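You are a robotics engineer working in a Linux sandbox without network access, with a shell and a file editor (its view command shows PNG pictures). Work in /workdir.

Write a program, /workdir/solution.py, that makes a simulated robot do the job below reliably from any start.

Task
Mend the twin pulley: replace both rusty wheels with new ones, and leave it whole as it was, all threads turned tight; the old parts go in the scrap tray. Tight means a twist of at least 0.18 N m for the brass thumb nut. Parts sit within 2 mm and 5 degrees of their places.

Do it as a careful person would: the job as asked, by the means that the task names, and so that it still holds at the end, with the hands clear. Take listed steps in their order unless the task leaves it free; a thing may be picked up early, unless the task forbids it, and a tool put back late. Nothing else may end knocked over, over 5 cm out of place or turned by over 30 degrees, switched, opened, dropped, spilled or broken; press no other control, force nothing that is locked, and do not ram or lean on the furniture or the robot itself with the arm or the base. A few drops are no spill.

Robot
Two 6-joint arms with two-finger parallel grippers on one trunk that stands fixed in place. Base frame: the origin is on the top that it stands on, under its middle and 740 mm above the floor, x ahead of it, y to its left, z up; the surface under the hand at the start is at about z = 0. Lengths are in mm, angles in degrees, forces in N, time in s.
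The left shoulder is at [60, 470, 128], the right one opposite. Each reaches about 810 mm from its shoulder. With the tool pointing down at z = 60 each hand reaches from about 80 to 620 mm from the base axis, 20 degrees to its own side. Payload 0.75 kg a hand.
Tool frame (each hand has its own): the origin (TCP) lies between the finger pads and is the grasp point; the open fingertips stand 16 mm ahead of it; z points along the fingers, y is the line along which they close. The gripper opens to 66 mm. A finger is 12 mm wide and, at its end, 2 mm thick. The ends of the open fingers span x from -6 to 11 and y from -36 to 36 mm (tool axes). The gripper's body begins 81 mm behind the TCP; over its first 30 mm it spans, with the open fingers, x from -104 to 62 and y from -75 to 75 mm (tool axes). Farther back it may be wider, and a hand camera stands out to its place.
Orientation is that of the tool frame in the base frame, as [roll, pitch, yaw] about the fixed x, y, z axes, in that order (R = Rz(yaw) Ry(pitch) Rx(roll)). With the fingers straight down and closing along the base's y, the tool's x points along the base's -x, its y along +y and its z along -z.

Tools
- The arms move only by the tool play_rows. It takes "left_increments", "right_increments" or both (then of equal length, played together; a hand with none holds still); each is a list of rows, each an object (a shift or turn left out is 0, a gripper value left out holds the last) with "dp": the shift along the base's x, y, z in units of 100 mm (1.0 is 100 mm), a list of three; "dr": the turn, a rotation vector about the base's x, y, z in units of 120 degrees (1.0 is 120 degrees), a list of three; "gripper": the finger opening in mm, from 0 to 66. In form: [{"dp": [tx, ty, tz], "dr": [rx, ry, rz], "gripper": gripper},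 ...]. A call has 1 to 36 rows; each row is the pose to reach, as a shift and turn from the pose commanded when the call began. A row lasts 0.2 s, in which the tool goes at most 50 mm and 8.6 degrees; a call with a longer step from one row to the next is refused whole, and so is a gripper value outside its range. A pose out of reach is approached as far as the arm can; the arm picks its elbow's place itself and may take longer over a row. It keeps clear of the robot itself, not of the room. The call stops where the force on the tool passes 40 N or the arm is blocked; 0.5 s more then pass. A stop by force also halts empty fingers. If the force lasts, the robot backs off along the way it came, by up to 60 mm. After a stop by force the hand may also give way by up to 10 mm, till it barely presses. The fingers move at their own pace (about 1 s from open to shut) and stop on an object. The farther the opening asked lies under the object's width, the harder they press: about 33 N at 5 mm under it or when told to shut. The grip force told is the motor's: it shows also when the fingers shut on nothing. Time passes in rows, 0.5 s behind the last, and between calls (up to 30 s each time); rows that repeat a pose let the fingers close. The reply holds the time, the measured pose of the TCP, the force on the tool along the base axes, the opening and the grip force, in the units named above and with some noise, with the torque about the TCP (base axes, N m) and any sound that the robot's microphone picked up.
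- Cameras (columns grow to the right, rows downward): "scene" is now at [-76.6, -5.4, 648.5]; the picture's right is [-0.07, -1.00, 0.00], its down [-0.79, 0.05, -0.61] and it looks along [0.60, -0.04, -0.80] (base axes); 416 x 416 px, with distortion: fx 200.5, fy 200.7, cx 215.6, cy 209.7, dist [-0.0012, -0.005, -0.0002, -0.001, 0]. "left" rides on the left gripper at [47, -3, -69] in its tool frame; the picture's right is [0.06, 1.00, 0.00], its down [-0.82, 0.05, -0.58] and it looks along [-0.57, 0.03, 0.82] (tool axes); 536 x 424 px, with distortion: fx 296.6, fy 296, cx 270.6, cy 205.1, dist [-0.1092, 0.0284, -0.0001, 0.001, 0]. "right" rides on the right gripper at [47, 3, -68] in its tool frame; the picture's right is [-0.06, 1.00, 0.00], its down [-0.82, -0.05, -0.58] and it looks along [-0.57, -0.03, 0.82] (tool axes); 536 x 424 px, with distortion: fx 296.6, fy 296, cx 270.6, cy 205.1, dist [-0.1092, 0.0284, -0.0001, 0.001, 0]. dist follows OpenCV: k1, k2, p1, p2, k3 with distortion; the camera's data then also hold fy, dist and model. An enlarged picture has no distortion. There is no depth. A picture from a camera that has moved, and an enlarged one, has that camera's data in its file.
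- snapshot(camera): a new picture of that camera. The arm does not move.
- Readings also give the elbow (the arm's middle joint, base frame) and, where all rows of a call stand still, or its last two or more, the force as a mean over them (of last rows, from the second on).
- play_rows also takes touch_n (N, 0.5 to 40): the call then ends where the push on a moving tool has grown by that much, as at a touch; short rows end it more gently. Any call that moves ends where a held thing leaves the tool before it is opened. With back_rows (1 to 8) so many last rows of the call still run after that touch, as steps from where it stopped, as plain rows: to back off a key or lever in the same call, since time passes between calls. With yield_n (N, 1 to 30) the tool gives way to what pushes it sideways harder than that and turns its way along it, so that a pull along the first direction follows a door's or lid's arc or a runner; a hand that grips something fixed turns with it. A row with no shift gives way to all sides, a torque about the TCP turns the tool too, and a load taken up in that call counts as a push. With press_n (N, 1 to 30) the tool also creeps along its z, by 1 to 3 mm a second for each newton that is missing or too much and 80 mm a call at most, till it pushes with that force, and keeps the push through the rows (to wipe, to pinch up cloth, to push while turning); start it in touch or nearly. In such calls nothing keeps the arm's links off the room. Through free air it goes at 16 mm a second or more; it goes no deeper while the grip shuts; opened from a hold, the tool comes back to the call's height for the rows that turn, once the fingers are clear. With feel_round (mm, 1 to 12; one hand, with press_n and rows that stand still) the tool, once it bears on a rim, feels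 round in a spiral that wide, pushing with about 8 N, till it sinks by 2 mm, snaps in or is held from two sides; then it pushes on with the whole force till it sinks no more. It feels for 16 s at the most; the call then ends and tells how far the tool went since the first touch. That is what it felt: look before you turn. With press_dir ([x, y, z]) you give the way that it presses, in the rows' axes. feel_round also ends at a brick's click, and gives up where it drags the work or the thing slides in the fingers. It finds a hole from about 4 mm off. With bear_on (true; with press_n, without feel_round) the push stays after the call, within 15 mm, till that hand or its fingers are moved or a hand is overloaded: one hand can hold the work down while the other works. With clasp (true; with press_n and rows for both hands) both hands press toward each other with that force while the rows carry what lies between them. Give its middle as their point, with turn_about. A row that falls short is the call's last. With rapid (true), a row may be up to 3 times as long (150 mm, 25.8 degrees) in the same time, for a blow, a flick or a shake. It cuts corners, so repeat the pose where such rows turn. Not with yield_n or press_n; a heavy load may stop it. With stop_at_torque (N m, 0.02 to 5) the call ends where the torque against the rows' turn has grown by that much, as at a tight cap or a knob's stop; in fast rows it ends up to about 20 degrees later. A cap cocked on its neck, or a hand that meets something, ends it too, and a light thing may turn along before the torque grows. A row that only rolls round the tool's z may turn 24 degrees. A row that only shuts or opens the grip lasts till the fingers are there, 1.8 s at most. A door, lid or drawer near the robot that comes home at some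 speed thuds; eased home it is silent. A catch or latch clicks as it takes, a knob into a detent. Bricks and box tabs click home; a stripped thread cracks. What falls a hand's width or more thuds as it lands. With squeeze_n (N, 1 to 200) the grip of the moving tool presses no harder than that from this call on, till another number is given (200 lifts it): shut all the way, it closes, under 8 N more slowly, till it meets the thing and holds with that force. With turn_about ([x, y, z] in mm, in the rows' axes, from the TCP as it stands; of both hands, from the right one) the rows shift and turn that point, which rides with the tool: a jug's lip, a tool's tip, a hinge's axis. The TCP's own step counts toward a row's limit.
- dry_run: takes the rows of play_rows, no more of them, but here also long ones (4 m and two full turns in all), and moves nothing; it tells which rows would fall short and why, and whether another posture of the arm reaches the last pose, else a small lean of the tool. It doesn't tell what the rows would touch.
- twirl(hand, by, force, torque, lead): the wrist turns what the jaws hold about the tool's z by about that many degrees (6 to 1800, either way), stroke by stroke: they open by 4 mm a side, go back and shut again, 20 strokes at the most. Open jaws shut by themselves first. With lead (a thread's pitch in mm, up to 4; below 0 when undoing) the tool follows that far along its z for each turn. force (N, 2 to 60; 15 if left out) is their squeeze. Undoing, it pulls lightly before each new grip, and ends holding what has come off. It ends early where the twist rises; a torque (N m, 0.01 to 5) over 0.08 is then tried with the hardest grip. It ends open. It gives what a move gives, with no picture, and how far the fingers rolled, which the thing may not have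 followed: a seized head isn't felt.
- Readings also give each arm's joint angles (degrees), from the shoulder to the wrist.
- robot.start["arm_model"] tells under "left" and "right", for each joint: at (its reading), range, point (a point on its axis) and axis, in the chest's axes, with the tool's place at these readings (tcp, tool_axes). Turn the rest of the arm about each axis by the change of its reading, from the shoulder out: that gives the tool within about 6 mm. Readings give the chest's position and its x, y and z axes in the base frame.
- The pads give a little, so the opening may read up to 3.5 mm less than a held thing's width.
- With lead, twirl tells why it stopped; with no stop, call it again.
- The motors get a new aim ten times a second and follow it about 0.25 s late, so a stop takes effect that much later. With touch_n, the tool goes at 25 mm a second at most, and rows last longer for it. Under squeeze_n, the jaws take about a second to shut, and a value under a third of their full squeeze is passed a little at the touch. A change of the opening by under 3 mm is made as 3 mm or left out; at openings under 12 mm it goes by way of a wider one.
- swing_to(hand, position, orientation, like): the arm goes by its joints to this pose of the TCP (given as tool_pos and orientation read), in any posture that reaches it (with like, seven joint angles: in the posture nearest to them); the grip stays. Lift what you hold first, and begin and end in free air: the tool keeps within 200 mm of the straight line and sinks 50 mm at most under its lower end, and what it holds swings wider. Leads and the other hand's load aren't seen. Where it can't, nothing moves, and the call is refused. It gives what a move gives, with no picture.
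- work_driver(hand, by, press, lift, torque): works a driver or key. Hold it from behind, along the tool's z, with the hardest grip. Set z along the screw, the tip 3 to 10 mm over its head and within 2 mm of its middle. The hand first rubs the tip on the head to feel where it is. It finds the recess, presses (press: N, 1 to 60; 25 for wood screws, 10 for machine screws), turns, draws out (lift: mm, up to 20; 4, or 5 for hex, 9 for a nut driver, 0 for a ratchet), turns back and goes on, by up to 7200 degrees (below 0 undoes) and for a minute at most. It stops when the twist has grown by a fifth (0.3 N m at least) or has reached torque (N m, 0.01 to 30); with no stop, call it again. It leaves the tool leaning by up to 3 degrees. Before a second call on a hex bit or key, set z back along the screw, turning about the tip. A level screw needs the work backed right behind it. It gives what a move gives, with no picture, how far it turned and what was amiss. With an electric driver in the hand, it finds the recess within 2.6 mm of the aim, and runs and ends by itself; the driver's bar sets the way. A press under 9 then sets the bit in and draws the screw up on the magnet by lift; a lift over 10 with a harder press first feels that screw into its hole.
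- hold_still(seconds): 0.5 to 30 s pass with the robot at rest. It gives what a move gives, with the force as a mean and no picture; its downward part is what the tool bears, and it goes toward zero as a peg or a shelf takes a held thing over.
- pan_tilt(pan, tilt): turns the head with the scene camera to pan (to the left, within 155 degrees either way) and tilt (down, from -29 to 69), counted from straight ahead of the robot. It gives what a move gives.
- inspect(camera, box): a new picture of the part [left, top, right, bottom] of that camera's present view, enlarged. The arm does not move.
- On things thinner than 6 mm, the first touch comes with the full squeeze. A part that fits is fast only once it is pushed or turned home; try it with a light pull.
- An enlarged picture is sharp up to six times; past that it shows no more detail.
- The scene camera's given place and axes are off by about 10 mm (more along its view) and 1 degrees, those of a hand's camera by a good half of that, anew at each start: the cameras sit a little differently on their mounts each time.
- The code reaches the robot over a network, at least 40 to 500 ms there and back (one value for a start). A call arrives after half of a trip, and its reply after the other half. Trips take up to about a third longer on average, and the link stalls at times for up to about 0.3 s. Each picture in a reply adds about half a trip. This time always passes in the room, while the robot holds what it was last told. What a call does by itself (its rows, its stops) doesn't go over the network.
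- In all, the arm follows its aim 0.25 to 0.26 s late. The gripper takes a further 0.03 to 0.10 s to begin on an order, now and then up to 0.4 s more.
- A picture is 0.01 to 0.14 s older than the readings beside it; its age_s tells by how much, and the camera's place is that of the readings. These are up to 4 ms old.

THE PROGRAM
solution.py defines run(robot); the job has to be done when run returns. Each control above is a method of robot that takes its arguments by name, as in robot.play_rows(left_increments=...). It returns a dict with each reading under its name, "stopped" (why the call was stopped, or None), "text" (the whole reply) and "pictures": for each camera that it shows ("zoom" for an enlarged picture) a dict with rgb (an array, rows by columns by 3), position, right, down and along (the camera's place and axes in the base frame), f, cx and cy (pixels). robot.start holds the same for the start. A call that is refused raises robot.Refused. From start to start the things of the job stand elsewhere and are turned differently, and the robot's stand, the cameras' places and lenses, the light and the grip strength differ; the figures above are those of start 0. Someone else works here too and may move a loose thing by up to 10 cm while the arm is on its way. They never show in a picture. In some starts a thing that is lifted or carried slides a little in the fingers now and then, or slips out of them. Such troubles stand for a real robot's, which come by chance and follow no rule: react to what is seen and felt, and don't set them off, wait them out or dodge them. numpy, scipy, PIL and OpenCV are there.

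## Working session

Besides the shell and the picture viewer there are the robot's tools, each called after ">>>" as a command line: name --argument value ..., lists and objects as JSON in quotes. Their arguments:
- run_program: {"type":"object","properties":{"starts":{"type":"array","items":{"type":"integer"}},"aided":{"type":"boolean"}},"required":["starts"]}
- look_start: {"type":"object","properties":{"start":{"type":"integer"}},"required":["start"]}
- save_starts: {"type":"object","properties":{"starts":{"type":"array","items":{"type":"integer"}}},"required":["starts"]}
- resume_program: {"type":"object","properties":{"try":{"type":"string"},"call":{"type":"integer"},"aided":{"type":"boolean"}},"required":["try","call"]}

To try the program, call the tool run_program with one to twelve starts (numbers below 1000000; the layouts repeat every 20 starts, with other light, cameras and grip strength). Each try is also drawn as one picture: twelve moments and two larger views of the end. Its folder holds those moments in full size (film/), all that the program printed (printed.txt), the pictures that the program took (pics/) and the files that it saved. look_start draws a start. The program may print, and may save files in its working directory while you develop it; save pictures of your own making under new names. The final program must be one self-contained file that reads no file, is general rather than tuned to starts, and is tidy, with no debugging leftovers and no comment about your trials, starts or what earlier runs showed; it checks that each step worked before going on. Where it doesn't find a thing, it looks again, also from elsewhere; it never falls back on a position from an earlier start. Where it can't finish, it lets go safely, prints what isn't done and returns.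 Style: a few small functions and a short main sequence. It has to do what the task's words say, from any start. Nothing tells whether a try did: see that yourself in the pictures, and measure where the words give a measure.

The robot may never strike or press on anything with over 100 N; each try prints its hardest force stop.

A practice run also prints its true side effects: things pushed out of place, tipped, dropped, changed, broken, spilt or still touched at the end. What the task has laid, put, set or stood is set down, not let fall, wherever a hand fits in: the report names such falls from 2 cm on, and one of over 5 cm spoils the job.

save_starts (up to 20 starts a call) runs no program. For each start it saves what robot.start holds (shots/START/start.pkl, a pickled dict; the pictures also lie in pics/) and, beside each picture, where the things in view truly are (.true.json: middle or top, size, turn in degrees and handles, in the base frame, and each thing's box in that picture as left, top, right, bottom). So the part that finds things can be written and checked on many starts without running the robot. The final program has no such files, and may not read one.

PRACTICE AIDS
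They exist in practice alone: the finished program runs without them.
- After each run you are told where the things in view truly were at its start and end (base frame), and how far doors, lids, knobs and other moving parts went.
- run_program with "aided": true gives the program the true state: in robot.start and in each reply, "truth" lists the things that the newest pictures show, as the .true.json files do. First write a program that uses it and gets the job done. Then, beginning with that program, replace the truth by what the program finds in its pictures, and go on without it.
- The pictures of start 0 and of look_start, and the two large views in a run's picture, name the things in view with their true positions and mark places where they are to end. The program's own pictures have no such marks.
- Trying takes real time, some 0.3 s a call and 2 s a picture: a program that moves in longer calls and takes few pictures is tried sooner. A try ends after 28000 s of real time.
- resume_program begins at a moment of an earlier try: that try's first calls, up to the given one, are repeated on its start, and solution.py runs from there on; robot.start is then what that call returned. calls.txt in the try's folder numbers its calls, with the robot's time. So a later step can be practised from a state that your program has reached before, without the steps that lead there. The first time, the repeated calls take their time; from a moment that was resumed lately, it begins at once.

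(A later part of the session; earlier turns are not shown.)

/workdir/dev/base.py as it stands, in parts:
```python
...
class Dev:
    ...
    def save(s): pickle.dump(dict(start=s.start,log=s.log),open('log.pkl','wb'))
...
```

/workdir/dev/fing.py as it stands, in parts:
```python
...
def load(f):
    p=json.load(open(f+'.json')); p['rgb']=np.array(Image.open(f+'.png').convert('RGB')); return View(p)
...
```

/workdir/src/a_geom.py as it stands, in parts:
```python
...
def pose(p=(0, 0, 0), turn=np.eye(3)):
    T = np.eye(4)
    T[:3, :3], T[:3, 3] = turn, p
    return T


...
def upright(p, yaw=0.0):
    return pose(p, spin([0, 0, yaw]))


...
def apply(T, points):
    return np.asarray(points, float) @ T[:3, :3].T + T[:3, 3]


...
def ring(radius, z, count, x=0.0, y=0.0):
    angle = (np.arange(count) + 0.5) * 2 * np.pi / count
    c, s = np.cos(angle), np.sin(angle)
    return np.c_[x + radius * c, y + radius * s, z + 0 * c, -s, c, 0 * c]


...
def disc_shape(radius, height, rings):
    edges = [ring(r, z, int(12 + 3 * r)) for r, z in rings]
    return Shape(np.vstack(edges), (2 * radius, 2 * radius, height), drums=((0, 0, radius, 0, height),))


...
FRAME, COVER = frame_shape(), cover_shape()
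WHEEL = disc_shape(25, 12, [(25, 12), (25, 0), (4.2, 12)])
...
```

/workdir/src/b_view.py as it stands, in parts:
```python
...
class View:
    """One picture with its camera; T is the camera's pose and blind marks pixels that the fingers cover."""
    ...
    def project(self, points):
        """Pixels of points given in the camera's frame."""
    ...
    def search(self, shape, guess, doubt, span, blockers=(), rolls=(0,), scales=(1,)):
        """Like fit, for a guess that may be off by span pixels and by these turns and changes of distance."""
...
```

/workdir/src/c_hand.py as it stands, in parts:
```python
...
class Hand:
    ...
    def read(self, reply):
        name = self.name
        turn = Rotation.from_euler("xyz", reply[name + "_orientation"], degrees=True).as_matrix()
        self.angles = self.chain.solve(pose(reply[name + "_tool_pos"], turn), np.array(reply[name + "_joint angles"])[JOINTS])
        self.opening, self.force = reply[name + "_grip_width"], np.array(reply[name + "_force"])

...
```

```bash
cd /workdir && cat src/b_view.py src/c_hand.py
```

```text
# ---------------------------------------------------------------- pictures

class View:
    """One picture with its camera; T is the camera's pose and blind marks pixels that the fingers cover."""
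    PAD = 120

    def __init__(self, picture):
        self.rgb = np.asarray(picture["rgb"], np.float32)
        u, _, v = np.linalg.svd(np.array([picture[k] for k in ("right", "down", "along")], float).T)
        self.T = pose(picture["position"], u @ v)
        self.f = np.array([picture["f"], picture.get("fy", picture["f"])])
        self.c = np.array([picture["cx"], picture["cy"]])
        self.dist = np.array(picture.get("dist", np.zeros(5)), float)
        self.size = np.array(self.rgb.shape[1::-1])
        self.tone = cv2.GaussianBlur(16 * np.sqrt(self.rgb + 6), (0, 0), 0.8)
        self.blind = np.zeros(self.rgb.shape[:2], np.uint8)
        self.edge_maps = None

    def project(self, points):
        """Pixels of points given in the camera's frame."""
        x, y = np.moveaxis(points[..., :2] / points[..., 2:].clip(1), -1, 0)
        k1, k2, p1, p2 = self.dist[:4]
        r = np.minimum(x * x + y * y, 2.0)
        gain = 1 + k1 * r + k2 * r * r
        return self.c + self.f * np.stack([x * gain + 2 * p1 * x * y + p2 * (r + 2 * x * x),
                                           y * gain + 2 * p2 * x * y + p1 * (r + 2 * y * y)], -1)

    def shows(self, pixels):
        index = pixels.clip(0, self.size - 1).astype(int)
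        return (pixels > 3).all(-1) & (pixels < self.size - 4).all(-1) & (self.blind[index[..., 1], index[..., 0]] == 0)

    def trace(self, T, edges):
        """Pixels of the edge samples of a thing whose pose in the camera's frame is T, and their normals."""
        pixels = self.project(apply(T, edges[:, :3]))
        way = self.project(apply(T, edges[:, :3] + 0.1 * edges[:, 3:])) - pixels
        return pixels, way[:, ::-1] * (-1, 1) / (norm(way, axis=1, keepdims=True) + 1e-12)

    def visible(self, shape, T, blockers):
        """The edge samples in sight; blockers are pairs of shape and pose in the camera's frame."""
        points = apply(T, shape.edges[:, :3])
        keep = self.shows(self.project(points))
        for other, place in [(shape, T), *blockers]:
            back = inv(place)
            keep &= ~other.hides(back[:3, 3], apply(back, points), 0.4 if other is shape else -0.7)
        return shape.edges[keep]

    def cross(self, pixels, normals, reach):
        """Distance along each normal to the likeliest edge, and that edge's contrast."""
        steps = np.arange(-reach - 1, reach + 1.01, 0.5)
        profile = 0
        for aside in range(-2, 3):
            at = (pixels + aside * normals[:, ::-1] * (1, -1))[:, None] + steps[:, None] * normals[:, None]
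            profile += cv2.remap(self.tone, at.astype(np.float32), None, cv2.INTER_LINEAR, borderMode=cv2.BORDER_REPLICATE) / 5
        slope, steps = norm(profile[:, 2:] - profile[:, :-2], axis=2), steps[2:-2]
        before, mid, after = slope[:, :-2], slope[:, 1:-1], slope[:, 2:]
        score = ((mid > before) & (mid >= after)) * np.sqrt(mid) * np.exp(-0.8 * (steps / reach) ** 2)
        best = np.arange(len(pixels)), score.argmax(1)
        fine = 0.25 * (before - after)[best] / np.minimum((before - 2 * mid + after)[best], -1e-6)
        return steps[best[1]] + fine.clip(-0.5, 0.5), mid[best] * (score[best] > 0)

    def fit(self, shape, guess, doubt, blockers=(), reaches=(6, 4, 3, 2), start=None):
        """Pose in the camera's frame that lays the shape's edges on the picture's, and the share that then agree.
        doubt tells how far off the guess may be: mm and degrees along and about the shape's own axes."""
        T, prior = guess if start is None else start, np.diag(1 / np.array(doubt, float) ** 2)
        for reach in reaches:
            edges = self.visible(shape, T, blockers)
            if len(edges) < 12:
                return guess, 0.0
            pixels, normals = self.trace(T, edges)
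            gap, contrast = self.cross(pixels, normals, reach)
            nudged = [self.project(apply(T @ pose(d[:3], spin(d[3:])), edges[:, :3])) for d in 0.01 * np.eye(6)]
            slope = np.stack([((p - pixels) * normals).sum(1) / 0.01 for p in nudged], 1)
            gone = inv(guess) @ T
            gone, step = np.r_[gone[:3, 3], rotvec(gone[:3, :3])], np.zeros(6)
            for width in (reach / 2, reach / 3, *[reach / 5] * 4):
                weight = (contrast / 10).clip(0, 1) / (1 + ((gap - slope @ step) / width) ** 2) / (reach / 2) ** 2
                step = np.linalg.solve(slope.T * weight @ slope + prior, slope.T * weight @ gap - prior @ gone)
            T = T @ pose(step[:3], spin(step[3:]))
        return T, float(np.mean((abs(gap - slope @ step) < 1) & (contrast > 3)))

    def seek(self, shape, T, span, blockers=()):
        """The shift of up to span pixels at which the shape's edges meet the most contrast, with its score."""
        if self.edge_maps is None:
            gx, gy = cv2.Sobel(self.tone, -1, 1, 0) / 4, cv2.Sobel(self.tone, -1, 0, 1) / 4
            across = [norm(gx * np.cos(a) + gy * np.sin(a), axis=2).astype(np.float32) for a in np.arange(12) * np.pi / 12]
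            maps = [np.sqrt((across[k] - across[k - 6] - 1).clip(0, 25)) * (self.blind == 0) for k in range(12)]
            self.edge_maps = [np.pad(cv2.GaussianBlur(m, (0, 0), 1.5), self.PAD) for m in maps]
        pixels, normals = self.trace(T, self.visible(shape, T, blockers))
        bins = np.round(np.arctan2(normals[:, 1], normals[:, 0]) * 12 / np.pi).astype(int) % 12
        score = np.zeros((2 * span + 1,) * 2, np.float32)
        for (u, v), k in zip(np.round(pixels).astype(int) + self.PAD, bins):
            score += self.edge_maps[k][v - span:v + span + 1, u - span:u + span + 1]
        return np.array(np.unravel_index(score.argmax(), score.shape)[::-1]) - span, score.max() / max(len(pixels), 12)

    def search(self, shape, guess, doubt, span, blockers=(), rolls=(0,), scales=(1,)):
        """Like fit, for a guess that may be off by span pixels and by these turns and changes of distance."""
        starts = []
        for roll in rolls:
            for scale in scales:
                T = pose((scale - 1) * guess[:3, 3]) @ guess @ upright((0, 0, 0), roll)
                shift, score = self.seek(shape, T, span, blockers)
                depth = np.median(apply(T, shape.edges[:, :3])[:, 2])
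                starts.append((score, pose((*(shift * depth / self.f), 0)) @ T))
        starts = [guess] + [T for _, T in sorted(starts, key=lambda s: -s[0])[:3]]
        return max((self.fit(shape, guess, doubt, blockers, (10, 6, 4, 3, 2), T) for T in starts), key=lambda f: f[1])


class Plan:
    """A picture redrawn as a map of the level z: rows run along x, columns along y."""

    def __init__(self, view, low, high, z, cell=2.0):
        self.low, self.cell = np.array(low, float), cell
        x, y = np.meshgrid(*[np.arange(a, b, cell) for a, b in zip(low, high)], indexing="ij")
        self.xy = np.stack([x, y], -1)
        points = apply(inv(view.T), np.stack([x, y, z + 0 * x], -1))
        pixels = view.project(points)
        self.seen = view.shows(pixels) & (points[..., 2] > 10)
        smooth = cv2.GaussianBlur(view.rgb, (0, 0), 0.7) + 6
        self.colour = np.log(cv2.remap(smooth, pixels.astype(np.float32), None, cv2.INTER_LINEAR, borderMode=cv2.BORDER_REPLICATE))
        warmth = self.colour[..., 0] - self.colour[..., 1]
        self.warmth = warmth - np.percentile(warmth[self.seen], 25) if self.seen.any() else 0 * warmth
        self.filled = ((self.warmth - 0.09) / 0.12).clip(0, 1)

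    def match(self, layer, size, yaw=0.0, disc=False):
        """For each cell, how well a patch of this size stands out there in the layer: 1 is perfect."""
        rim = 5 + 0.1 * min(size[:2])
        steps = np.arange(-int((max(size[:2]) * 0.6 + 2 * rim) / self.cell), int((max(size[:2]) * 0.6 + 2 * rim) / self.cell) + 1)
        local = np.stack(np.meshgrid(steps, steps, indexing="ij"), -1) * self.cell @ spin([0, 0, yaw])[:2, :2]
        outside = norm(local, axis=-1) - size[0] / 2 if disc else (abs(local) - np.array(size[:2]) / 2).max(-1)
        means = []
        for kernel in (outside < -1, (outside > 0.3 * size[2]) & (outside < 0.3 * size[2] + rim)):
            kernel = (kernel / kernel.sum()).astype(np.float32)
            total, seen = (cv2.filter2D(a.astype(np.float32), -1, kernel, borderType=cv2.BORDER_CONSTANT) for a in (layer * self.seen, self.seen))
            means.append(np.where(seen > 0.6, total / seen.clip(0.1), np.nan))
        return np.nan_to_num(means[0] - means[1], nan=-1.0)

    def best(self, layer, size, yaws=(0.0,), disc=False, bonus=0.0):
        """The best such patch: its score and its pose on the table."""
        found = []
        for yaw in yaws:
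            score = self.match(layer, size, yaw, disc) + bonus
            cell = np.unravel_index(score.argmax(), score.shape)
            found.append((score[cell], upright((*self.xy[cell], 0), yaw)))
        return max(found, key=lambda f: f[0])


# ---------------------------------------------------------------- the arms

JOINTS = [0, 1, 3, 4, 5, 6]
DEAD_BAND = np.array([0.27, 0.55, 0.58, 0.33, 0.24, 0.32])
TIP = 16.0


def pointing_down(p, yaw=0.0):
    """A tool pose with the fingers down; yaw is the way that the hand camera faces."""
    return pose(p, spin([0, 0, yaw]) @ np.diag([-1.0, 1.0, -1.0]))


class Chain:
    """Kinematics of one arm."""

    def __init__(self, start, name):
        model, chest = start["arm_model"][name], np.array(start["chest position"])
        self.at, self.range = np.array(model["at"])[JOINTS], np.array(model["range"])[JOINTS]
        self.points = np.array(model["point"])[JOINTS] + chest
        self.axes = np.array([a / norm(a) for a in np.array(model["axis"])[JOINTS]])
        u, _, v = np.linalg.svd(np.array(model["tool_axes"]).T)
        self.tool = pose(np.array(model["tcp"]) + chest, u @ v)

    def forward(self, angles):
        """The tool's pose, and how it shifts and turns per degree of each joint."""
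        T, axes, points = np.eye(4), [], []
        for axis, point, turn in zip(self.axes, self.points, spin(self.axes * (angles - self.at)[:, None])):
            axes.append(T[:3, :3] @ axis)
            points.append(apply(T, point))
            T = T @ pose(point - turn @ point, turn)
        T = T @ self.tool
        return T, np.c_[np.radians(np.cross(axes, T[:3, 3] - points)), axes].T

    def solve(self, T, angles):
        """Joint angles near the given ones for a tool pose, or as close to it as the arm gets."""
        for _ in range(40):
            now, jacobian = self.forward(angles)
            miss = np.r_[T[:3, 3] - now[:3, 3], rotvec(T[:3, :3] @ now[:3, :3].T)]
            if abs(miss).max() < 0.003:
                break
            step = np.linalg.solve(jacobian.T @ jacobian + 0.003 * np.eye(6), jacobian.T @ miss)
            angles = np.clip(angles + step * min(1, 15 / abs(step).max()), *self.range.T)
        return angles


class Hand:
    """One arm with its gripper and camera.  Poses given and returned are true ones, as far as they are known."""

    def __init__(self, robot, name):
        self.robot, self.name, self.side = robot, name, 1 if name == "left" else -1
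        self.chain = Chain(robot.start, name)
        self.shoulder = self.chain.points[1]
        self.stated_mount = inv(self.chain.tool) @ View(robot.start["pictures"][name]).T
        self.mount = self.stated_mount
        self.shift, self.bend = np.zeros(3), np.zeros(6)
        self.lead = np.zeros(6)
        self.read(robot.start)
        self.command = self.angles

    def read(self, reply):
        name = self.name
        turn = Rotation.from_euler("xyz", reply[name + "_orientation"], degrees=True).as_matrix()
        self.angles = self.chain.solve(pose(reply[name + "_tool_pos"], turn), np.array(reply[name + "_joint angles"])[JOINTS])
        self.opening, self.force = reply[name + "_grip_width"], np.array(reply[name + "_force"])

    @property
    def tool(self):
        return pose(self.shift) @ self.chain.forward(self.angles + self.bend)[0]

    def angles_for(self, T, near):
        return self.chain.solve(pose(-self.shift) @ T, near + self.bend) - self.bend

    def correct(self, camera):
        """Take this as the camera's true pose at the present readings."""
        tool = camera @ inv(self.mount)
        for _ in range(3):
            T, jacobian = self.chain.forward(self.angles + self.bend)
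            self.bend[3:] += np.linalg.solve(jacobian[3:, 3:], rotvec(tool[:3, :3] @ T[:3, :3].T))
        self.shift = tool[:3, 3] - self.chain.forward(self.angles + self.bend)[0][:3, 3]

    def look(self):
        view = View(self.robot.snapshot(camera=self.name)["pictures"][self.name])
        angles = self.chain.solve(view.T @ inv(self.stated_mount), self.angles)
        self.angles, self.lead = angles, self.lead + self.angles - angles
        view.T = self.tool @ self.mount
        for side in (-1, 1):
            pixels = view.project(apply(inv(self.mount), finger_corners(self.opening, side)))
            pixels[[0, 4]] += 4 * (pixels[[0, 4]] - pixels[[1, 3]])
            cv2.fillConvexPoly(view.blind, cv2.convexHull(pixels.astype(np.int32)), 1)
        view.blind = cv2.dilate(view.blind, np.ones((11, 11), np.uint8))
        return view

    def calibrate(self):
        """Find how the camera sits on the hand from where it sees the fingers."""
        view = View(self.robot.snapshot(camera=self.name)["pictures"][self.name])
        T, agree = view.search(finger_shape(self.opening), inv(self.stated_mount), (8, 8, 8, 0.5, 0.5, 0.5), 60,
                               scales=np.arange(0.82, 1.2, 0.03))
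        if agree > 0.7:
            self.mount = inv(T)
        return agree > 0.7

    def swing(self, T):
        """Go through free air by a move that also makes the commanded pose known."""
        self.command = self.angles_for(T, self.angles)
        aim = self.chain.forward(self.command)[0]
        before = self.angles
        self.read(self.robot.swing_to(hand=self.name, position=list(aim[:3, 3]), like=list(np.insert(self.command, 2, 0.0)),
                                      orientation=list(Rotation.from_matrix(aim[:3, :3]).as_euler("xyz", degrees=True))))
        self.lead = np.clip(self.angles - before, -DEAD_BAND, DEAD_BAND)

    def drive(self, path, opening=None, pressing=False, **options):
        """Take the joints through these angles.  Each command leads its joint by the dead band of its friction."""
        for first in range(0, len(path), 36):
            angles, rows, origin = self.angles, [], self.chain.forward(self.command)[0]
            for target in path[first:first + 36]:
                lead = np.clip(self.lead + 4 * (target - angles), np.minimum(-DEAD_BAND, self.lead + 1), np.maximum(DEAD_BAND, self.lead - 1))
                self.command, self.lead, angles = self.command + target - angles + lead - self.lead, lead, target
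                T = self.chain.forward(self.command)[0]
                rows.append({"dp": list((T[:3, 3] - origin[:3, 3]) / 100), "dr": list(rotvec(T[:3, :3] @ origin[:3, :3].T) / 120)})
                if opening is not None:
                    rows[-1]["gripper"] = float(opening)
            reply = self.robot.play_rows(**{self.name + "_increments": rows}, **options)
            self.read(reply)
            if reply["stopped"]:
                self.command, self.lead = self.command + self.angles - angles - self.lead, np.zeros(6)
                break
            self.lead = self.lead + angles - self.angles
            if not pressing:
                self.lead = self.lead.clip(-DEAD_BAND, DEAD_BAND)
        return reply

    def roll(self, by, pace=22.0, **options):
        """Turn the last joint alone, counter-clockwise from above."""
        count = int(abs(by) / pace) + 1
        step = np.eye(6)[5] * by * self.sense / count
        return self.drive([self.angles + step * min(i, count) for i in range(1, count + 2)], rapid=pace > 8, **options)

    @property
    def sense(self):
        return np.sign(self.chain.forward(self.angles)[1][5, 5])

    def move(self, *goals, pace=28.0, **options):
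        """Go straight from goal to goal, at most pace mm a row, slowing down toward the last."""
        path, T, angles = [], self.tool, self.angles
        for goal in goals:
            length, turn = norm(goal[:3, 3] - T[:3, 3]), norm(rotvec(goal[:3, :3] @ T[:3, :3].T))
            count = int(max(length / pace, turn / 5.5)) + 1
            shares = np.arange(1, count + 1) / count
            if goal is goals[-1] and length / count > 4:
                shares = np.r_[shares[:-1], 1 - 0.45 / count, 1 - 0.15 / count, 1]
            for share in shares:
                angles = self.angles_for(between(T, goal, share), angles)
                path.append(angles)
            T = goal
        return self.drive(path, **options)

    def grip(self, opening, **options):
        reply = self.robot.play_rows(**{self.name + "_increments": [{"gripper": float(opening)}]}, **options)
        angles = self.angles
        self.read(reply)
        self.lead = self.lead + angles - self.angles
        return self.opening

    def run(self, control, **arguments):
        """Call one of the robot's own routines, after which the command is wherever that left it."""
        reply = getattr(self.robot, control)(**arguments)
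        self.read(reply)
        self.lead = np.zeros(6)
        return reply
```

```bash
cd /workdir && cat dev/harness.py dev/e4.py dev/mont.py && cat runs/009_start0/printed.txt && ls runs/009_start0/pics | tr '\n' ' '
```

```text
# ======== development harness
import pickle as _pk, time as _time
np.set_printoptions(precision=2,suppress=True,linewidth=200)
class Spy:
    def __init__(s,robot):
        s._r=robot; s.start=robot.start; s.Refused=robot.Refused; s.log=[]; s.truth=robot.start.get('truth'); s.last=robot.start
    def __getattr__(s,name):
        def call(**k):
            r=getattr(s._r,name)(**k)
            e=dict(r); e['pictures']={c:{a:b for a,b in p.items() if a!='rgb'} for c,p in r.get('pictures',{}).items()}
            s.log.append((name,k,e)); s.truth=r.get('truth',s.truth)
            if 't' in r: s.last=r
            return r
        return call
    def true(s,name): return [(t['centre'],t['tilt']) for t in s.truth or [] if name in t['name'] and 'centre' in t]
NOTES=[]
def run(robot):
    global SPY
    SPY=spy=Spy(robot)
    try: main(spy)
    finally: _pk.dump(dict(start={k:v for k,v in robot.start.items() if k!='pictures'},log=spy.log,notes=NOTES),open('log.pkl','wb'))
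def say(*a): print(f'[{len(SPY.log)}]',*a)
def brief(r): return ' | '.join(l for l in r['text'].split('\n') if not l.startswith(('left_','right_','chest','head pan','left joints','right joints')))
def main(robot):
    L,R=Hand(robot,'left'),Hand(robot,'right')
    W=upright((*robot.true('cover')[0][0][:2],0))
    for h in(L,R):
        h.swing(pointing_down((280,h.side*430,280))); say(h.name,robot.last['t'],h.angles-h.command,h.calibrate(),h.mount[:3,3])
    h=R
    on={'nut':(NUT,pose((0,0,57))),'cover':(COVER,pose((0,0,49))),'s1':(SPACER,pose((0,-40,40))),'s2':(SPACER,pose((0,40,40))),'w1':(WHEEL,pose((0,-40,28))),'w2':(WHEEL,pose((0,40,28)))}
    def sight(wide=False):
        v=h.look(); G=inv(v.T)@W; B=[(s,G@T) for s,T in on.values()]
        T,q=v.search(FRAME,G,(15,15,15,4,4,4),70,B,(-4,0,4),(.94,1,1.06)) if wide else v.fit(FRAME,G,(2,2,2,.8,.8,.8),B,(10,6,4,3,2))
        old=h.tool; h.correct(W@inv(T)); say('sight',round(q,2),'tool',(inv(W)@h.tool)[:3,3],'tilt',round(tilt_of(h.tool),1),'jump',h.tool[:3,3]-old[:3,3])
    def go(p,yaw,n=2,**k):
        G=W@pointing_down(p,yaw); h.move(G,**k)
        for _ in range(n):
            if norm(h.tool[:3,3]-G[:3,3])>1: h.move(G)
    def at(): return (inv(W)@h.tool)[:3,3]
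    def park(xy,yaw,z):
        go((*xy,115),yaw,0); go((*xy,z+12),yaw,0); h.move(W@pointing_down((*xy,z-6),yaw),pace=6,pressing=True); say('down',at(),h.force)
        h.grip(min(66,h.opening+16)); go((*xy,z+30),yaw,0); h.look(); go((*xy,115),yaw,0); h.look()
    go((-10,0,160),0,0); sight(True)
    go((0,0,100),0,opening=44); sight()
    z=75.5
    for i in range(9):
        h.roll(h.sense*(-160*h.sense-h.angles[5])); say('rolled back',at(),h.angles[5]); sight()
        go((0,0,z),yaw_of(h.tool)+180,pace=8); a=at()
        h.grip(0); b=at(); h.move(raised(h.tool,8),pressing=True); c=at(); r=h.roll(320,pressing=True)
        say('stroke',a,b,c,at(),h.opening,h.force,robot.last['right_ft_torque'],brief(r),robot.true('nut'))
        if at()[2]>b[2]+5: break
        h.grip(44); z+=1.1
    h.move(raised(h.tool,20)); h.look(); h.roll(-yaw_of(h.tool)+180-360*(yaw_of(h.tool)<0)*0 if False else -(320-100)); on.pop('nut'); sight()
    park((-110,-40),0,18); say(robot.true('nut'))
    go((0,-26,110),90,0,opening=48); sight(); go((0,-29,80),90); sight(); go((0,-29,64),90,pace=8); sight(); h.grip(0); say(h.opening,at())
    h.move(raised(h.tool,30),pace=6); on.pop('cover'); sight(); say(robot.true('cover'),h.force)
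    park((-170,60),90,16); say(robot.true('cover'))
    for p,yaw in (((-10,0,140),0),((0,0,100),0),((0,-40,100),90),((0,-40,100),-90)):
        go(p,yaw,0,opening=66); sight(); robot.inspect(camera='right',box=[135,30,403,242])
    say([(t['name'],t['centre'],t['size']) for t in robot.truth if 'spacer' in t['name']])
import sys
from PIL import Image, ImageDraw
import os
def mont(out,files,cols=3,scale=1.0):
    ims=[Image.open(f).convert('RGB') for f in files]
    ims=[im.resize((int(im.width*scale),int(im.height*scale)),Image.LANCZOS) for im in ims]
    w=max(i.width for i in ims);h=max(i.height for i in ims)
    rows=(len(ims)+cols-1)//cols
    W=Image.new('RGB',(w*cols,h*rows))
    for k,im in enumerate(ims):
        ImageDraw.Draw(im).text((3,3),os.path.basename(files[k]),fill=(255,255,0))
        W.paste(im,((k%cols)*w,(k//cols)*h))
    W.save(out)
if __name__=='__main__':
    mont(sys.argv[1],sys.argv[4:],int(sys.argv[2]),float(sys.argv[3]))
[2] left 2.5 [ 0.57  0.75 -0.07 -0.17  0.06  0.34] True [ 45.33  -5.92 -66.8 ]
[4] right 4.5 [ 0.47  0.65  0.03 -0.19 -0.03  0.54] True [ 46.81   6.91 -64.56]
[6] sight 0.8 tool [-11.33   0.66 156.57] tilt 0.6 jump [-0.74  1.31  2.02]
[10] sight 0.83 tool [-0.24 -1.6  98.78] tilt 0.6 jump [-0.45 -0.08 -0.18]
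[11] rolled back [  0.72   0.04 100.2 ] 160.00474585199638
[12] sight 0.97 tool [  1.61  -0.54 100.33] tilt 0.2 jump [ 1.36 -0.76 -0.24]
[18] stroke [-0.31  2.06 74.25] [ 1.4   1.66 74.65] [ 1.29  1.46 75.64] [ 2.2   0.56 76.94] 28.3 [-1.  -1.8 -8.6] [0.08, -0.12, -0.08] t: 27.6 [([290.0, -80.0, 65.0], 0)]
[20] rolled back [ 2.8   2.36 79.35] 159.58399436299558
[21] sight 0.97 tool [ 2.37  3.04 79.73] tilt 0.6 jump [0.03 0.49 0.15]
[26] stroke [ 0.33 -0.46 76.38] [ 0.52 -0.46 76.58] [ 0.32 -1.26 77.88] [-0.28 -0.96 79.88] 29.0 [-0.2 -2.6 -5.3] [0.11, 0.12, -0.04] t: 43.0 [([290.0, -80.0, 66.0], 0)]
[28] rolled back [-0.28  0.84 80.59] 160.04217687431415
[29] sight 0.94 tool [-0.84  1.01 81.11] tilt 0.4 jump [-0.11  0.03  0.04]
[35] stroke [ 0.71 -2.83 76.52] [ 0.31 -2.23 76.92] [ 0.21 -2.53 77.22] [-1.   -1.43 79.21] 28.3 [-1.9 -2.  -6.1] [0.18, 0.07, -0.03] t: 59.0 [([290.0, -80.0, 67.0], 0)]
[37] rolled back [-0.8  -1.23 81.21] 160.16390093627223
[38] sight 0.92 tool [-1.08 -1.25 81.39] tilt 0.7 jump [-0.23 -0.01 -0.1 ]
[44] stroke [-0.01 -0.04 78.73] [ 0.49  0.66 79.53] [ 0.29 -0.04 81.32] [ 0.59 -0.14 82.22] 28.5 [-0.8 -0.8 -3.2] [-0.18, -0.01, -0.1] t: 74.7 [([290.0, -80.0, 68.0], 0)]
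[46] rolled back [ 1.49  0.96 84.33] 160.31727946661294
[47] sight 0.98 tool [ 1.21  1.51 84.54] tilt 0.3 jump [ 0.04  0.14 -0.08]
[53] stroke [-2.37 -0.11 78.14] [ 0.03 -2.   78.14] [-0.07 -2.   78.14] [-1.07 -1.2  79.54] 28.8 [ 0.8 -1.3 -0.4] [0.04, 0.08, -0.06] t: 90.3 [([290.0, -80.0, 69.0], 0)]
[55] rolled back [-2.58  1.29 82.35] 159.82197009436243
[56] sight 0.97 tool [-3.    1.59 82.9 ] tilt 0.4 jump [-0.07 -0.2  -0.05]
[62] stroke [ 1.56 -0.2  81.3 ] [ 0.66  0.3  81.01] [ 0.36 -0.09 82.3 ] [ 0.56  0.01 83.2 ] 28.1 [-1.4 -0.3 -2.5] [-0.16, -0.04, -0.07] t: 105.2 [([290.0, -80.0, 70.0], 0)]
[64] rolled back [ 2.66  1.41 85.  ] 159.64800254582266
[65] sight 0.95 tool [ 2.55  1.51 85.61] tilt 0.6 jump [ 0.2  -0.3  -0.07]
[71] stroke [-3.27  0.69 81.32] [ 0.55 -1.5  81.32] [ 0.45 -1.5  81.52] [-0.56 -1.1  84.62] 29.0 [-1.2  0.  -2.1] [0.05, 0.01, -0.03] t: 120.8 [([290.0, -80.0, 73.0], 0)]
[73] rolled back [ 0.14  0.2  86.73] 160.10276691175739
[74] sight 0.95 tool [-0.14  0.56 87.33] tilt 0.3 jump [ 0.16 -0.    0.05]
[80] stroke [-1.7   0.39 82.67] [ 0.41  0.2  82.48] [-0.8  -1.   88.77] [-1.71 -0.2  90.57] 28.1 [-1.4 -0.7 -2.7] [0.03, -0.04, -0.02] t: 137.1 [([287.0, -80.0, 78.0], 2)]
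[84] sight 0.75 tool [ -2.27   0.05 111.41] tilt 0.5 jump [-0.34  0.57  0.35]
[87] down [-110.11  -40.43   19.45] [-2.7 -5.3 17.1]
[92] [([180.0, -120.0, 7.0], 0)]
[94] sight 0.95 tool [  2.29 -26.52 111.71] tilt 0.1 jump [-0.26 -0.49 -0.43]
[98] sight 0.95 tool [ -0.87 -30.41  79.83] tilt 0.4 jump [-0.21  0.09  0.09]
[102] sight 0.95 tool [  0.36 -25.95  65.42] tilt 0.5 jump [-0.32  0.06  0.19]
[103] 32.7 [ -0.03 -25.72  65.49]
[105] sight 0.5 tool [  0.86 -25.84  90.58] tilt 0.2 jump [ 0.49 -0.23 -0.17]
[105] [([291.0, -80.0, 77.0], 1)] [-0.3  0.3 -3.2]
[108] down [-169.39   60.37   16.21] [ 0.3 -3.9 11.9]
[113] [([120.0, 8.0, 4.0], 0)]
[115] sight 0.83 tool [ -8.14  -0.33 145.47] tilt 0.4 jump [0.54 0.44 0.62]
[118] sight 0.81 tool [ -0.52   1.38 102.57] tilt 0.6 jump [-0.38  0.16 -0.38]
[121] sight 0.95 tool [  0.35 -40.41  98.44] tilt 0.4 jump [-0.31 -0.31 -0.1 ]
[124] sight 0.94 tool [ -0.43 -41.73  99.94] tilt 0.3 jump [ 0.79 -0.37  0.15]
[125] []
000_left.json 000_left.png 000_right.json 000_right.png 000_scene.json 000_scene.png 002_left.json 002_left.png 004_right.json 004_right.png 007_right.json 007_right.png 012_right.json 012_right.png 014_right.json 014_right.png 026_right.json 026_right.png 036_right.json 036_right.png 048_right.json 048_right.png 059_right.json 059_right.png 071_right.json 071_right.png 082_right.json 082_right.png 093_right.json 093_right.png 102_right.json 102_right.png 105_right.json 105_right.png 112_right.json 112_right.png 114_right.json 114_right.png 117_right.json 117_right.png 121_right.json 121_right.png 125_right.json 125_right.png 129_right.json 129_right.png 136_right.json 136_right.png 138_right.json 138_right.png 141_right.json 141_right.png 142_zoom.json 142_zoom.png 144_right.json 144_right.png 145_zoom.json 145_zoom.png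 147_right.json 147_right.png 148_zoom.json 148_zoom.png 151_right.json 151_right.png 152_zoom.json 152_zoom.png 
```

```bash
cd /workdir/runs/009_start0/pics && python3 ../../../dev/mont.py /workdir/dev/m.png 3 1.0 105_right.png 112_right.png 114_right.png 125_right.png 129_right.png 136_right.png 138_right.png 141_right.png 144_right.png && python3 ../../../dev/mont.py /workdir/dev/m2.png 2 1.0 142_zoom.png 145_zoom.png 148_zoom.png 152_zoom.png; python3 -c "
import pickle
d=pickle.load(open('../log.pkl','rb'))
for t in d['log'][-1][2]['truth']: print(t)
for t in d['log'][-8][2]['truth']: print(t)
"
```

```text
{'name': 'new wheel', 'centre': [276.0, -268.0, 6.0], 'size': [50.0, 50.0, 12.0], 'yaw': -166.0, 'tilt': 0, 'foot_top_z': [0.0, 12.0]}
{'name': 'new wheel', 'centre': [141.0, -208.0, 6.0], 'size': [50.0, 50.0, 12.0], 'yaw': -126.0, 'tilt': 0, 'foot_top_z': [0.0, 12.0]}
{'name': 'steel collar', 'centre': [290.0, -120.0, 44.0], 'size': [22.0, 22.0, 8.0], 'yaw': -90.0, 'tilt': 0, 'foot_top_z': [40.0, 48.0]}
{'name': 'pulley cover plate', 'centre': [120.0, 8.0, 4.0], 'size': [124.0, 33.0, 8.0], 'yaw': -90.0, 'tilt': 0, 'foot_top_z': [0.0, 8.0]}
{'name': 'brass thumb nut', 'centre': [180.0, -120.0, 7.0], 'size': [30.0, 30.0, 14.0], 'yaw': 77.0, 'tilt': 0, 'foot_top_z': [0.0, 14.0]}
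{'name': 'rusty wheel', 'centre': [290.0, -40.0, 34.0], 'size': [50.0, 50.0, 12.0], 'yaw': -90.0, 'tilt': 0, 'foot_top_z': [28.0, 40.0]}
{'name': 'rusty wheel', 'centre': [290.0, -120.0, 34.0], 'size': [50.0, 50.0, 12.0], 'yaw': -90.0, 'tilt': 0, 'foot_top_z': [28.0, 40.0]}
{'name': 'scrap tray', 'top': [280.0, 230.0, 4.0], 'size': [160.0, 110.0], 'yaw': -90.0}
{'name': 'leaflet', 'centre': [529.0, -85.0, 133.0], 'size': [420.0, 193.0, 265.0], 'yaw': -88.0, 'tilt': 0, 'foot_top_z': [0.0, 265.0]}
{'name': 'scrap tray', 'centre': [280.0, 230.0, 14.0], 'size': [170.0, 120.0, 28.0], 'yaw': -90.0, 'tilt': 0, 'foot_top_z': [0.0, 28.0]}
{'name': 'new wheel', 'centre': [276.0, -268.0, 6.0], 'size': [50.0, 50.0, 12.0], 'yaw': -166.0, 'tilt': 0, 'foot_top_z': [0.0, 12.0]}
{'name': 'steel collar', 'centre': [290.0, -40.0, 44.0], 'size': [22.0, 22.0, 8.0], 'yaw': -90.0, 'tilt': 0, 'foot_top_z': [40.0, 48.0]}
{'name': 'new wheel', 'centre': [141.0, -208.0, 6.0], 'size': [50.0, 50.0, 12.0], 'yaw': -126.0, 'tilt': 0, 'foot_top_z': [0.0, 12.0]}
{'name': 'steel collar', 'centre': [290.0, -120.0, 44.0], 'size': [22.0, 22.0, 8.0], 'yaw': -90.0, 'tilt': 0, 'foot_top_z': [40.0, 48.0]}
{'name': 'pulley cover plate', 'centre': [120.0, 8.0, 4.0], 'size': [124.0, 33.0, 8.0], 'yaw': -90.0, 'tilt': 0, 'foot_top_z': [0.0, 8.0]}
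{'name': 'brass thumb nut', 'centre': [180.0, -120.0, 7.0], 'size': [30.0, 30.0, 14.0], 'yaw': 77.0, 'tilt': 0, 'foot_top_z': [0.0, 14.0]}
{'name': 'rusty wheel', 'centre': [290.0, -40.0, 34.0], 'size': [50.0, 50.0, 12.0], 'yaw': -90.0, 'tilt': 0, 'foot_top_z': [28.0, 40.0]}
{'name': 'rusty wheel', 'centre': [290.0, -120.0, 34.0], 'size': [50.0, 50.0, 12.0], 'yaw': -90.0, 'tilt': 0, 'foot_top_z': [28.0, 40.0]}
{'name': 'scrap tray', 'top': [280.0, 230.0, 4.0], 'size': [160.0, 110.0], 'yaw': -90.0}
{'name': 'leaflet', 'centre': [529.0, -85.0, 133.0], 'size': [420.0, 193.0, 265.0], 'yaw': -88.0, 'tilt': 0, 'foot_top_z': [0.0, 265.0]}
{'name': 'scrap tray', 'centre': [280.0, 230.0, 14.0], 'size': [170.0, 120.0, 28.0], 'yaw': -90.0, 'tilt': 0, 'foot_top_z': [0.0, 28.0]}
```

View /workdir/dev/m.png

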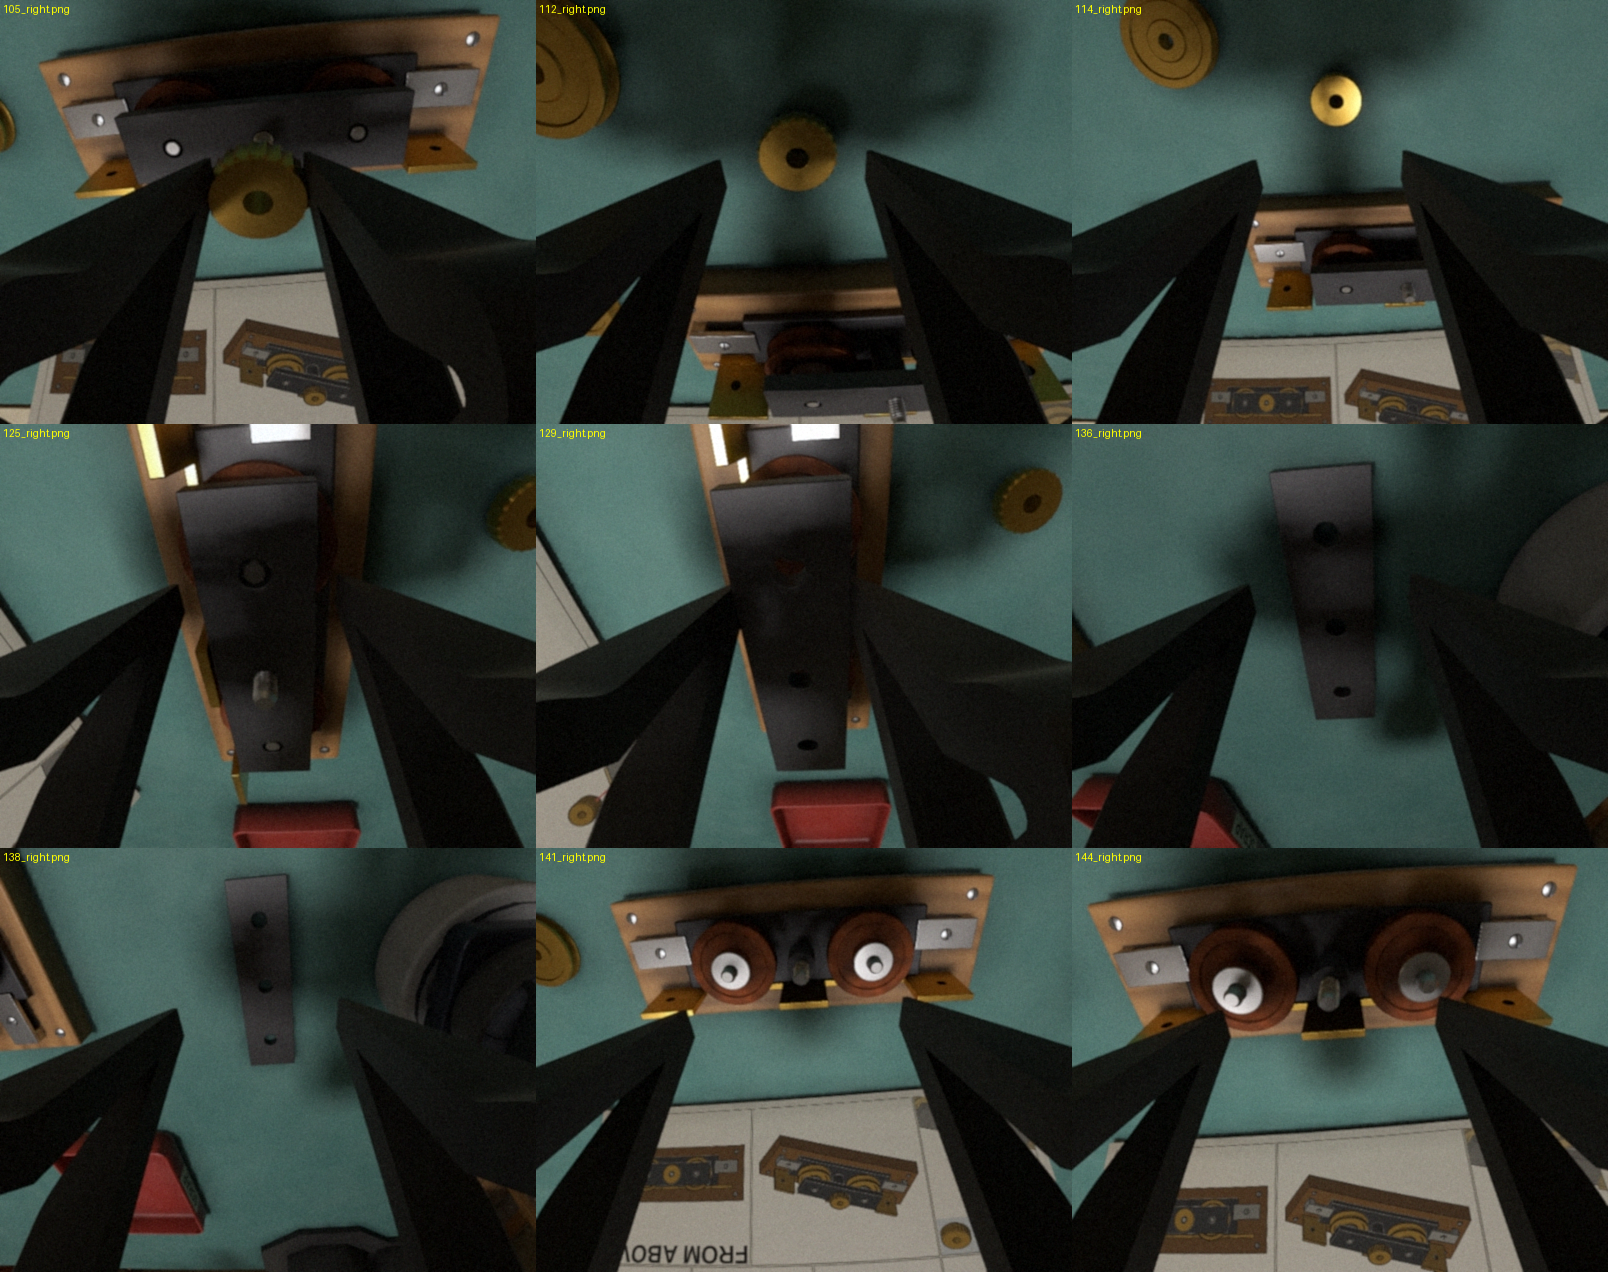

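View /workdir/dev/m2.png

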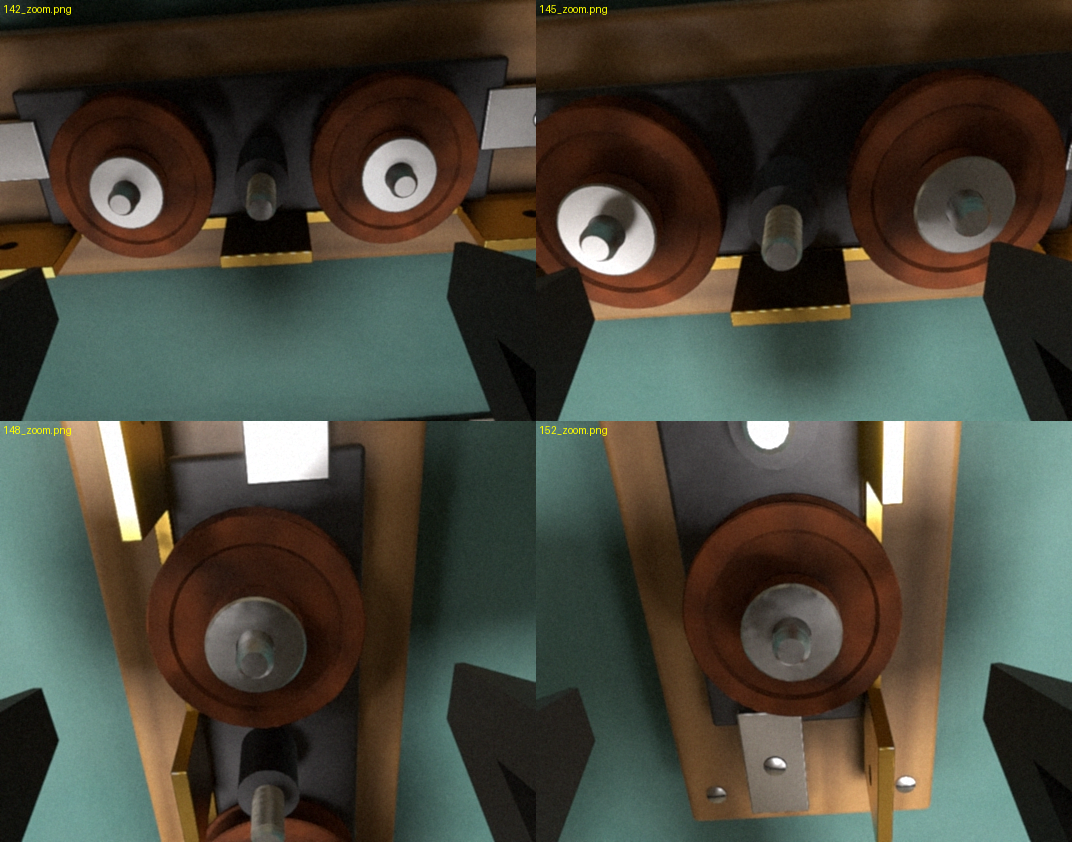

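```bash
cd /workdir && cat runs/009_start0/pics/148_zoom.json; echo; cat runs/009_start0/pics/147_right.json; echo; cat > dev/lib.py <<'EOF'
import json,pickle,sys,glob,os
from PIL import Image, ImageDraw
exec(open('/workdir/src/a_geom.py').read()); exec(open('/workdir/src/b_view.py').read()); exec(open('/workdir/src/c_hand.py').read())
np.set_printoptions(precision=2,suppress=True,linewidth=200)
def load(path):
    d=json.load(open(path[:-4]+'.json')); d['rgb']=np.array(Image.open(path).convert('RGB')); return d
def overlay(v,items,scale=2,gamma=0.6,box=None):
    im=Image.fromarray((255*(v.rgb/255)**gamma).astype(np.uint8)); im=im.resize((im.width*scale,im.height*scale),Image.BICUBIC); d=ImageDraw.Draw(im)
    for pts,T,c in items:
        for u,w in v.project(apply(T,pts[:,:3])):
            u,w=(u+.5)*scale-.5,(w+.5)*scale-.5; d.ellipse([u-1,w-1,u+1,w+1],fill=c)
    return im if box is None else im.crop([b*scale for b in box])
def sheet(ims,out,cols=2):
    w=max(i.width for i in ims);h=max(i.height for i in ims); W=Image.new('RGB',(w*cols,h*((len(ims)+cols-1)//cols)))
    for k,im in enumerate(ims): W.paste(im,((k%cols)*w,(k//cols)*h))
    W.save(out)
EOF
cat > dev/m1.py <<'EOF'
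exec(open('/workdir/dev/lib.py').read())
W=upright((290,-80,0)); P='/workdir/runs/009_start0/pics/'
SP=disc_shape(11,8,[(11,8),(11,0)])
on=[(SP,pose((0,-40,40))),(SP,pose((0,40,40))),(WHEEL,pose((0,-40,28))),(WHEEL,pose((0,40,28)))]
ims=[]
for a,z in (('141','142'),('144','145'),('147','148'),('151','152')):
    v=View(load(P+a+'_right.png')); G=inv(v.T)@W
    T,q=v.search(FRAME,G,(15,15,15,4,4,4),70,[(s,G@X) for s,X in on],(-4,0,4),(.94,1,1.06))
    zv=View(load(P+z+'_zoom.png')); Tz=inv(zv.T)@v.T@T
    print(q,(inv(zv.T)@v.T)[:3,3])
    items=[(FRAME.edges,Tz,(0,255,0))]
    for y in(-40,40):
        items+=[(ring(11,48,30,y=y),Tz,(255,255,0)),(ring(25,40,40,y=y),Tz,(0,255,255)),(ring(19,40,40,y=y),Tz,(0,255,255)),(ring(2.95,57,12,y=y),Tz,(255,0,0)),(ring(4,48,12,y=y),Tz,(255,0,255))]
    items+=[(ring(4,67,12),Tz,(255,0,0)),(ring(8,49,20),Tz,(255,0,255))]
    ims.append(overlay(zv,items,2,box=(60,40,480,400)))
sheet(ims,'/workdir/dev/m.png')
EOF
python3 dev/m1.py
```

```text
{"position": [288.1, -167.8, 166.0], "right": [-0.9983, 0.0583, 0.0036], "down": [0.05, 0.8222, 0.5671], "along": [0.0301, 0.5662, -0.8237], "f": 556.9, "cx": 271.9, "cy": 349.8, "age_s": 0.094}
{"position": [288.1, -167.8, 166.0], "right": [-0.9983, 0.0583, 0.0036], "down": [0.05, 0.8221, 0.5671], "along": [0.0301, 0.5663, -0.8237], "f": 296.6, "cx": 270.6, "cy": 205.1, "fy": 296.0, "dist": [-0.1092, 0.0284, -0.0001, 0.001, 0], "model": "radial", "age_s": 0.094}
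0.8085642317380353 [-0.01 -0.14  0.02]
0.6303797468354431 [ 0.09 -0.09 -0.06]
0.9537037037037037 [ 0. -0. -0.]
0.9203539823008849 [0.01 0.02 0.14]
```

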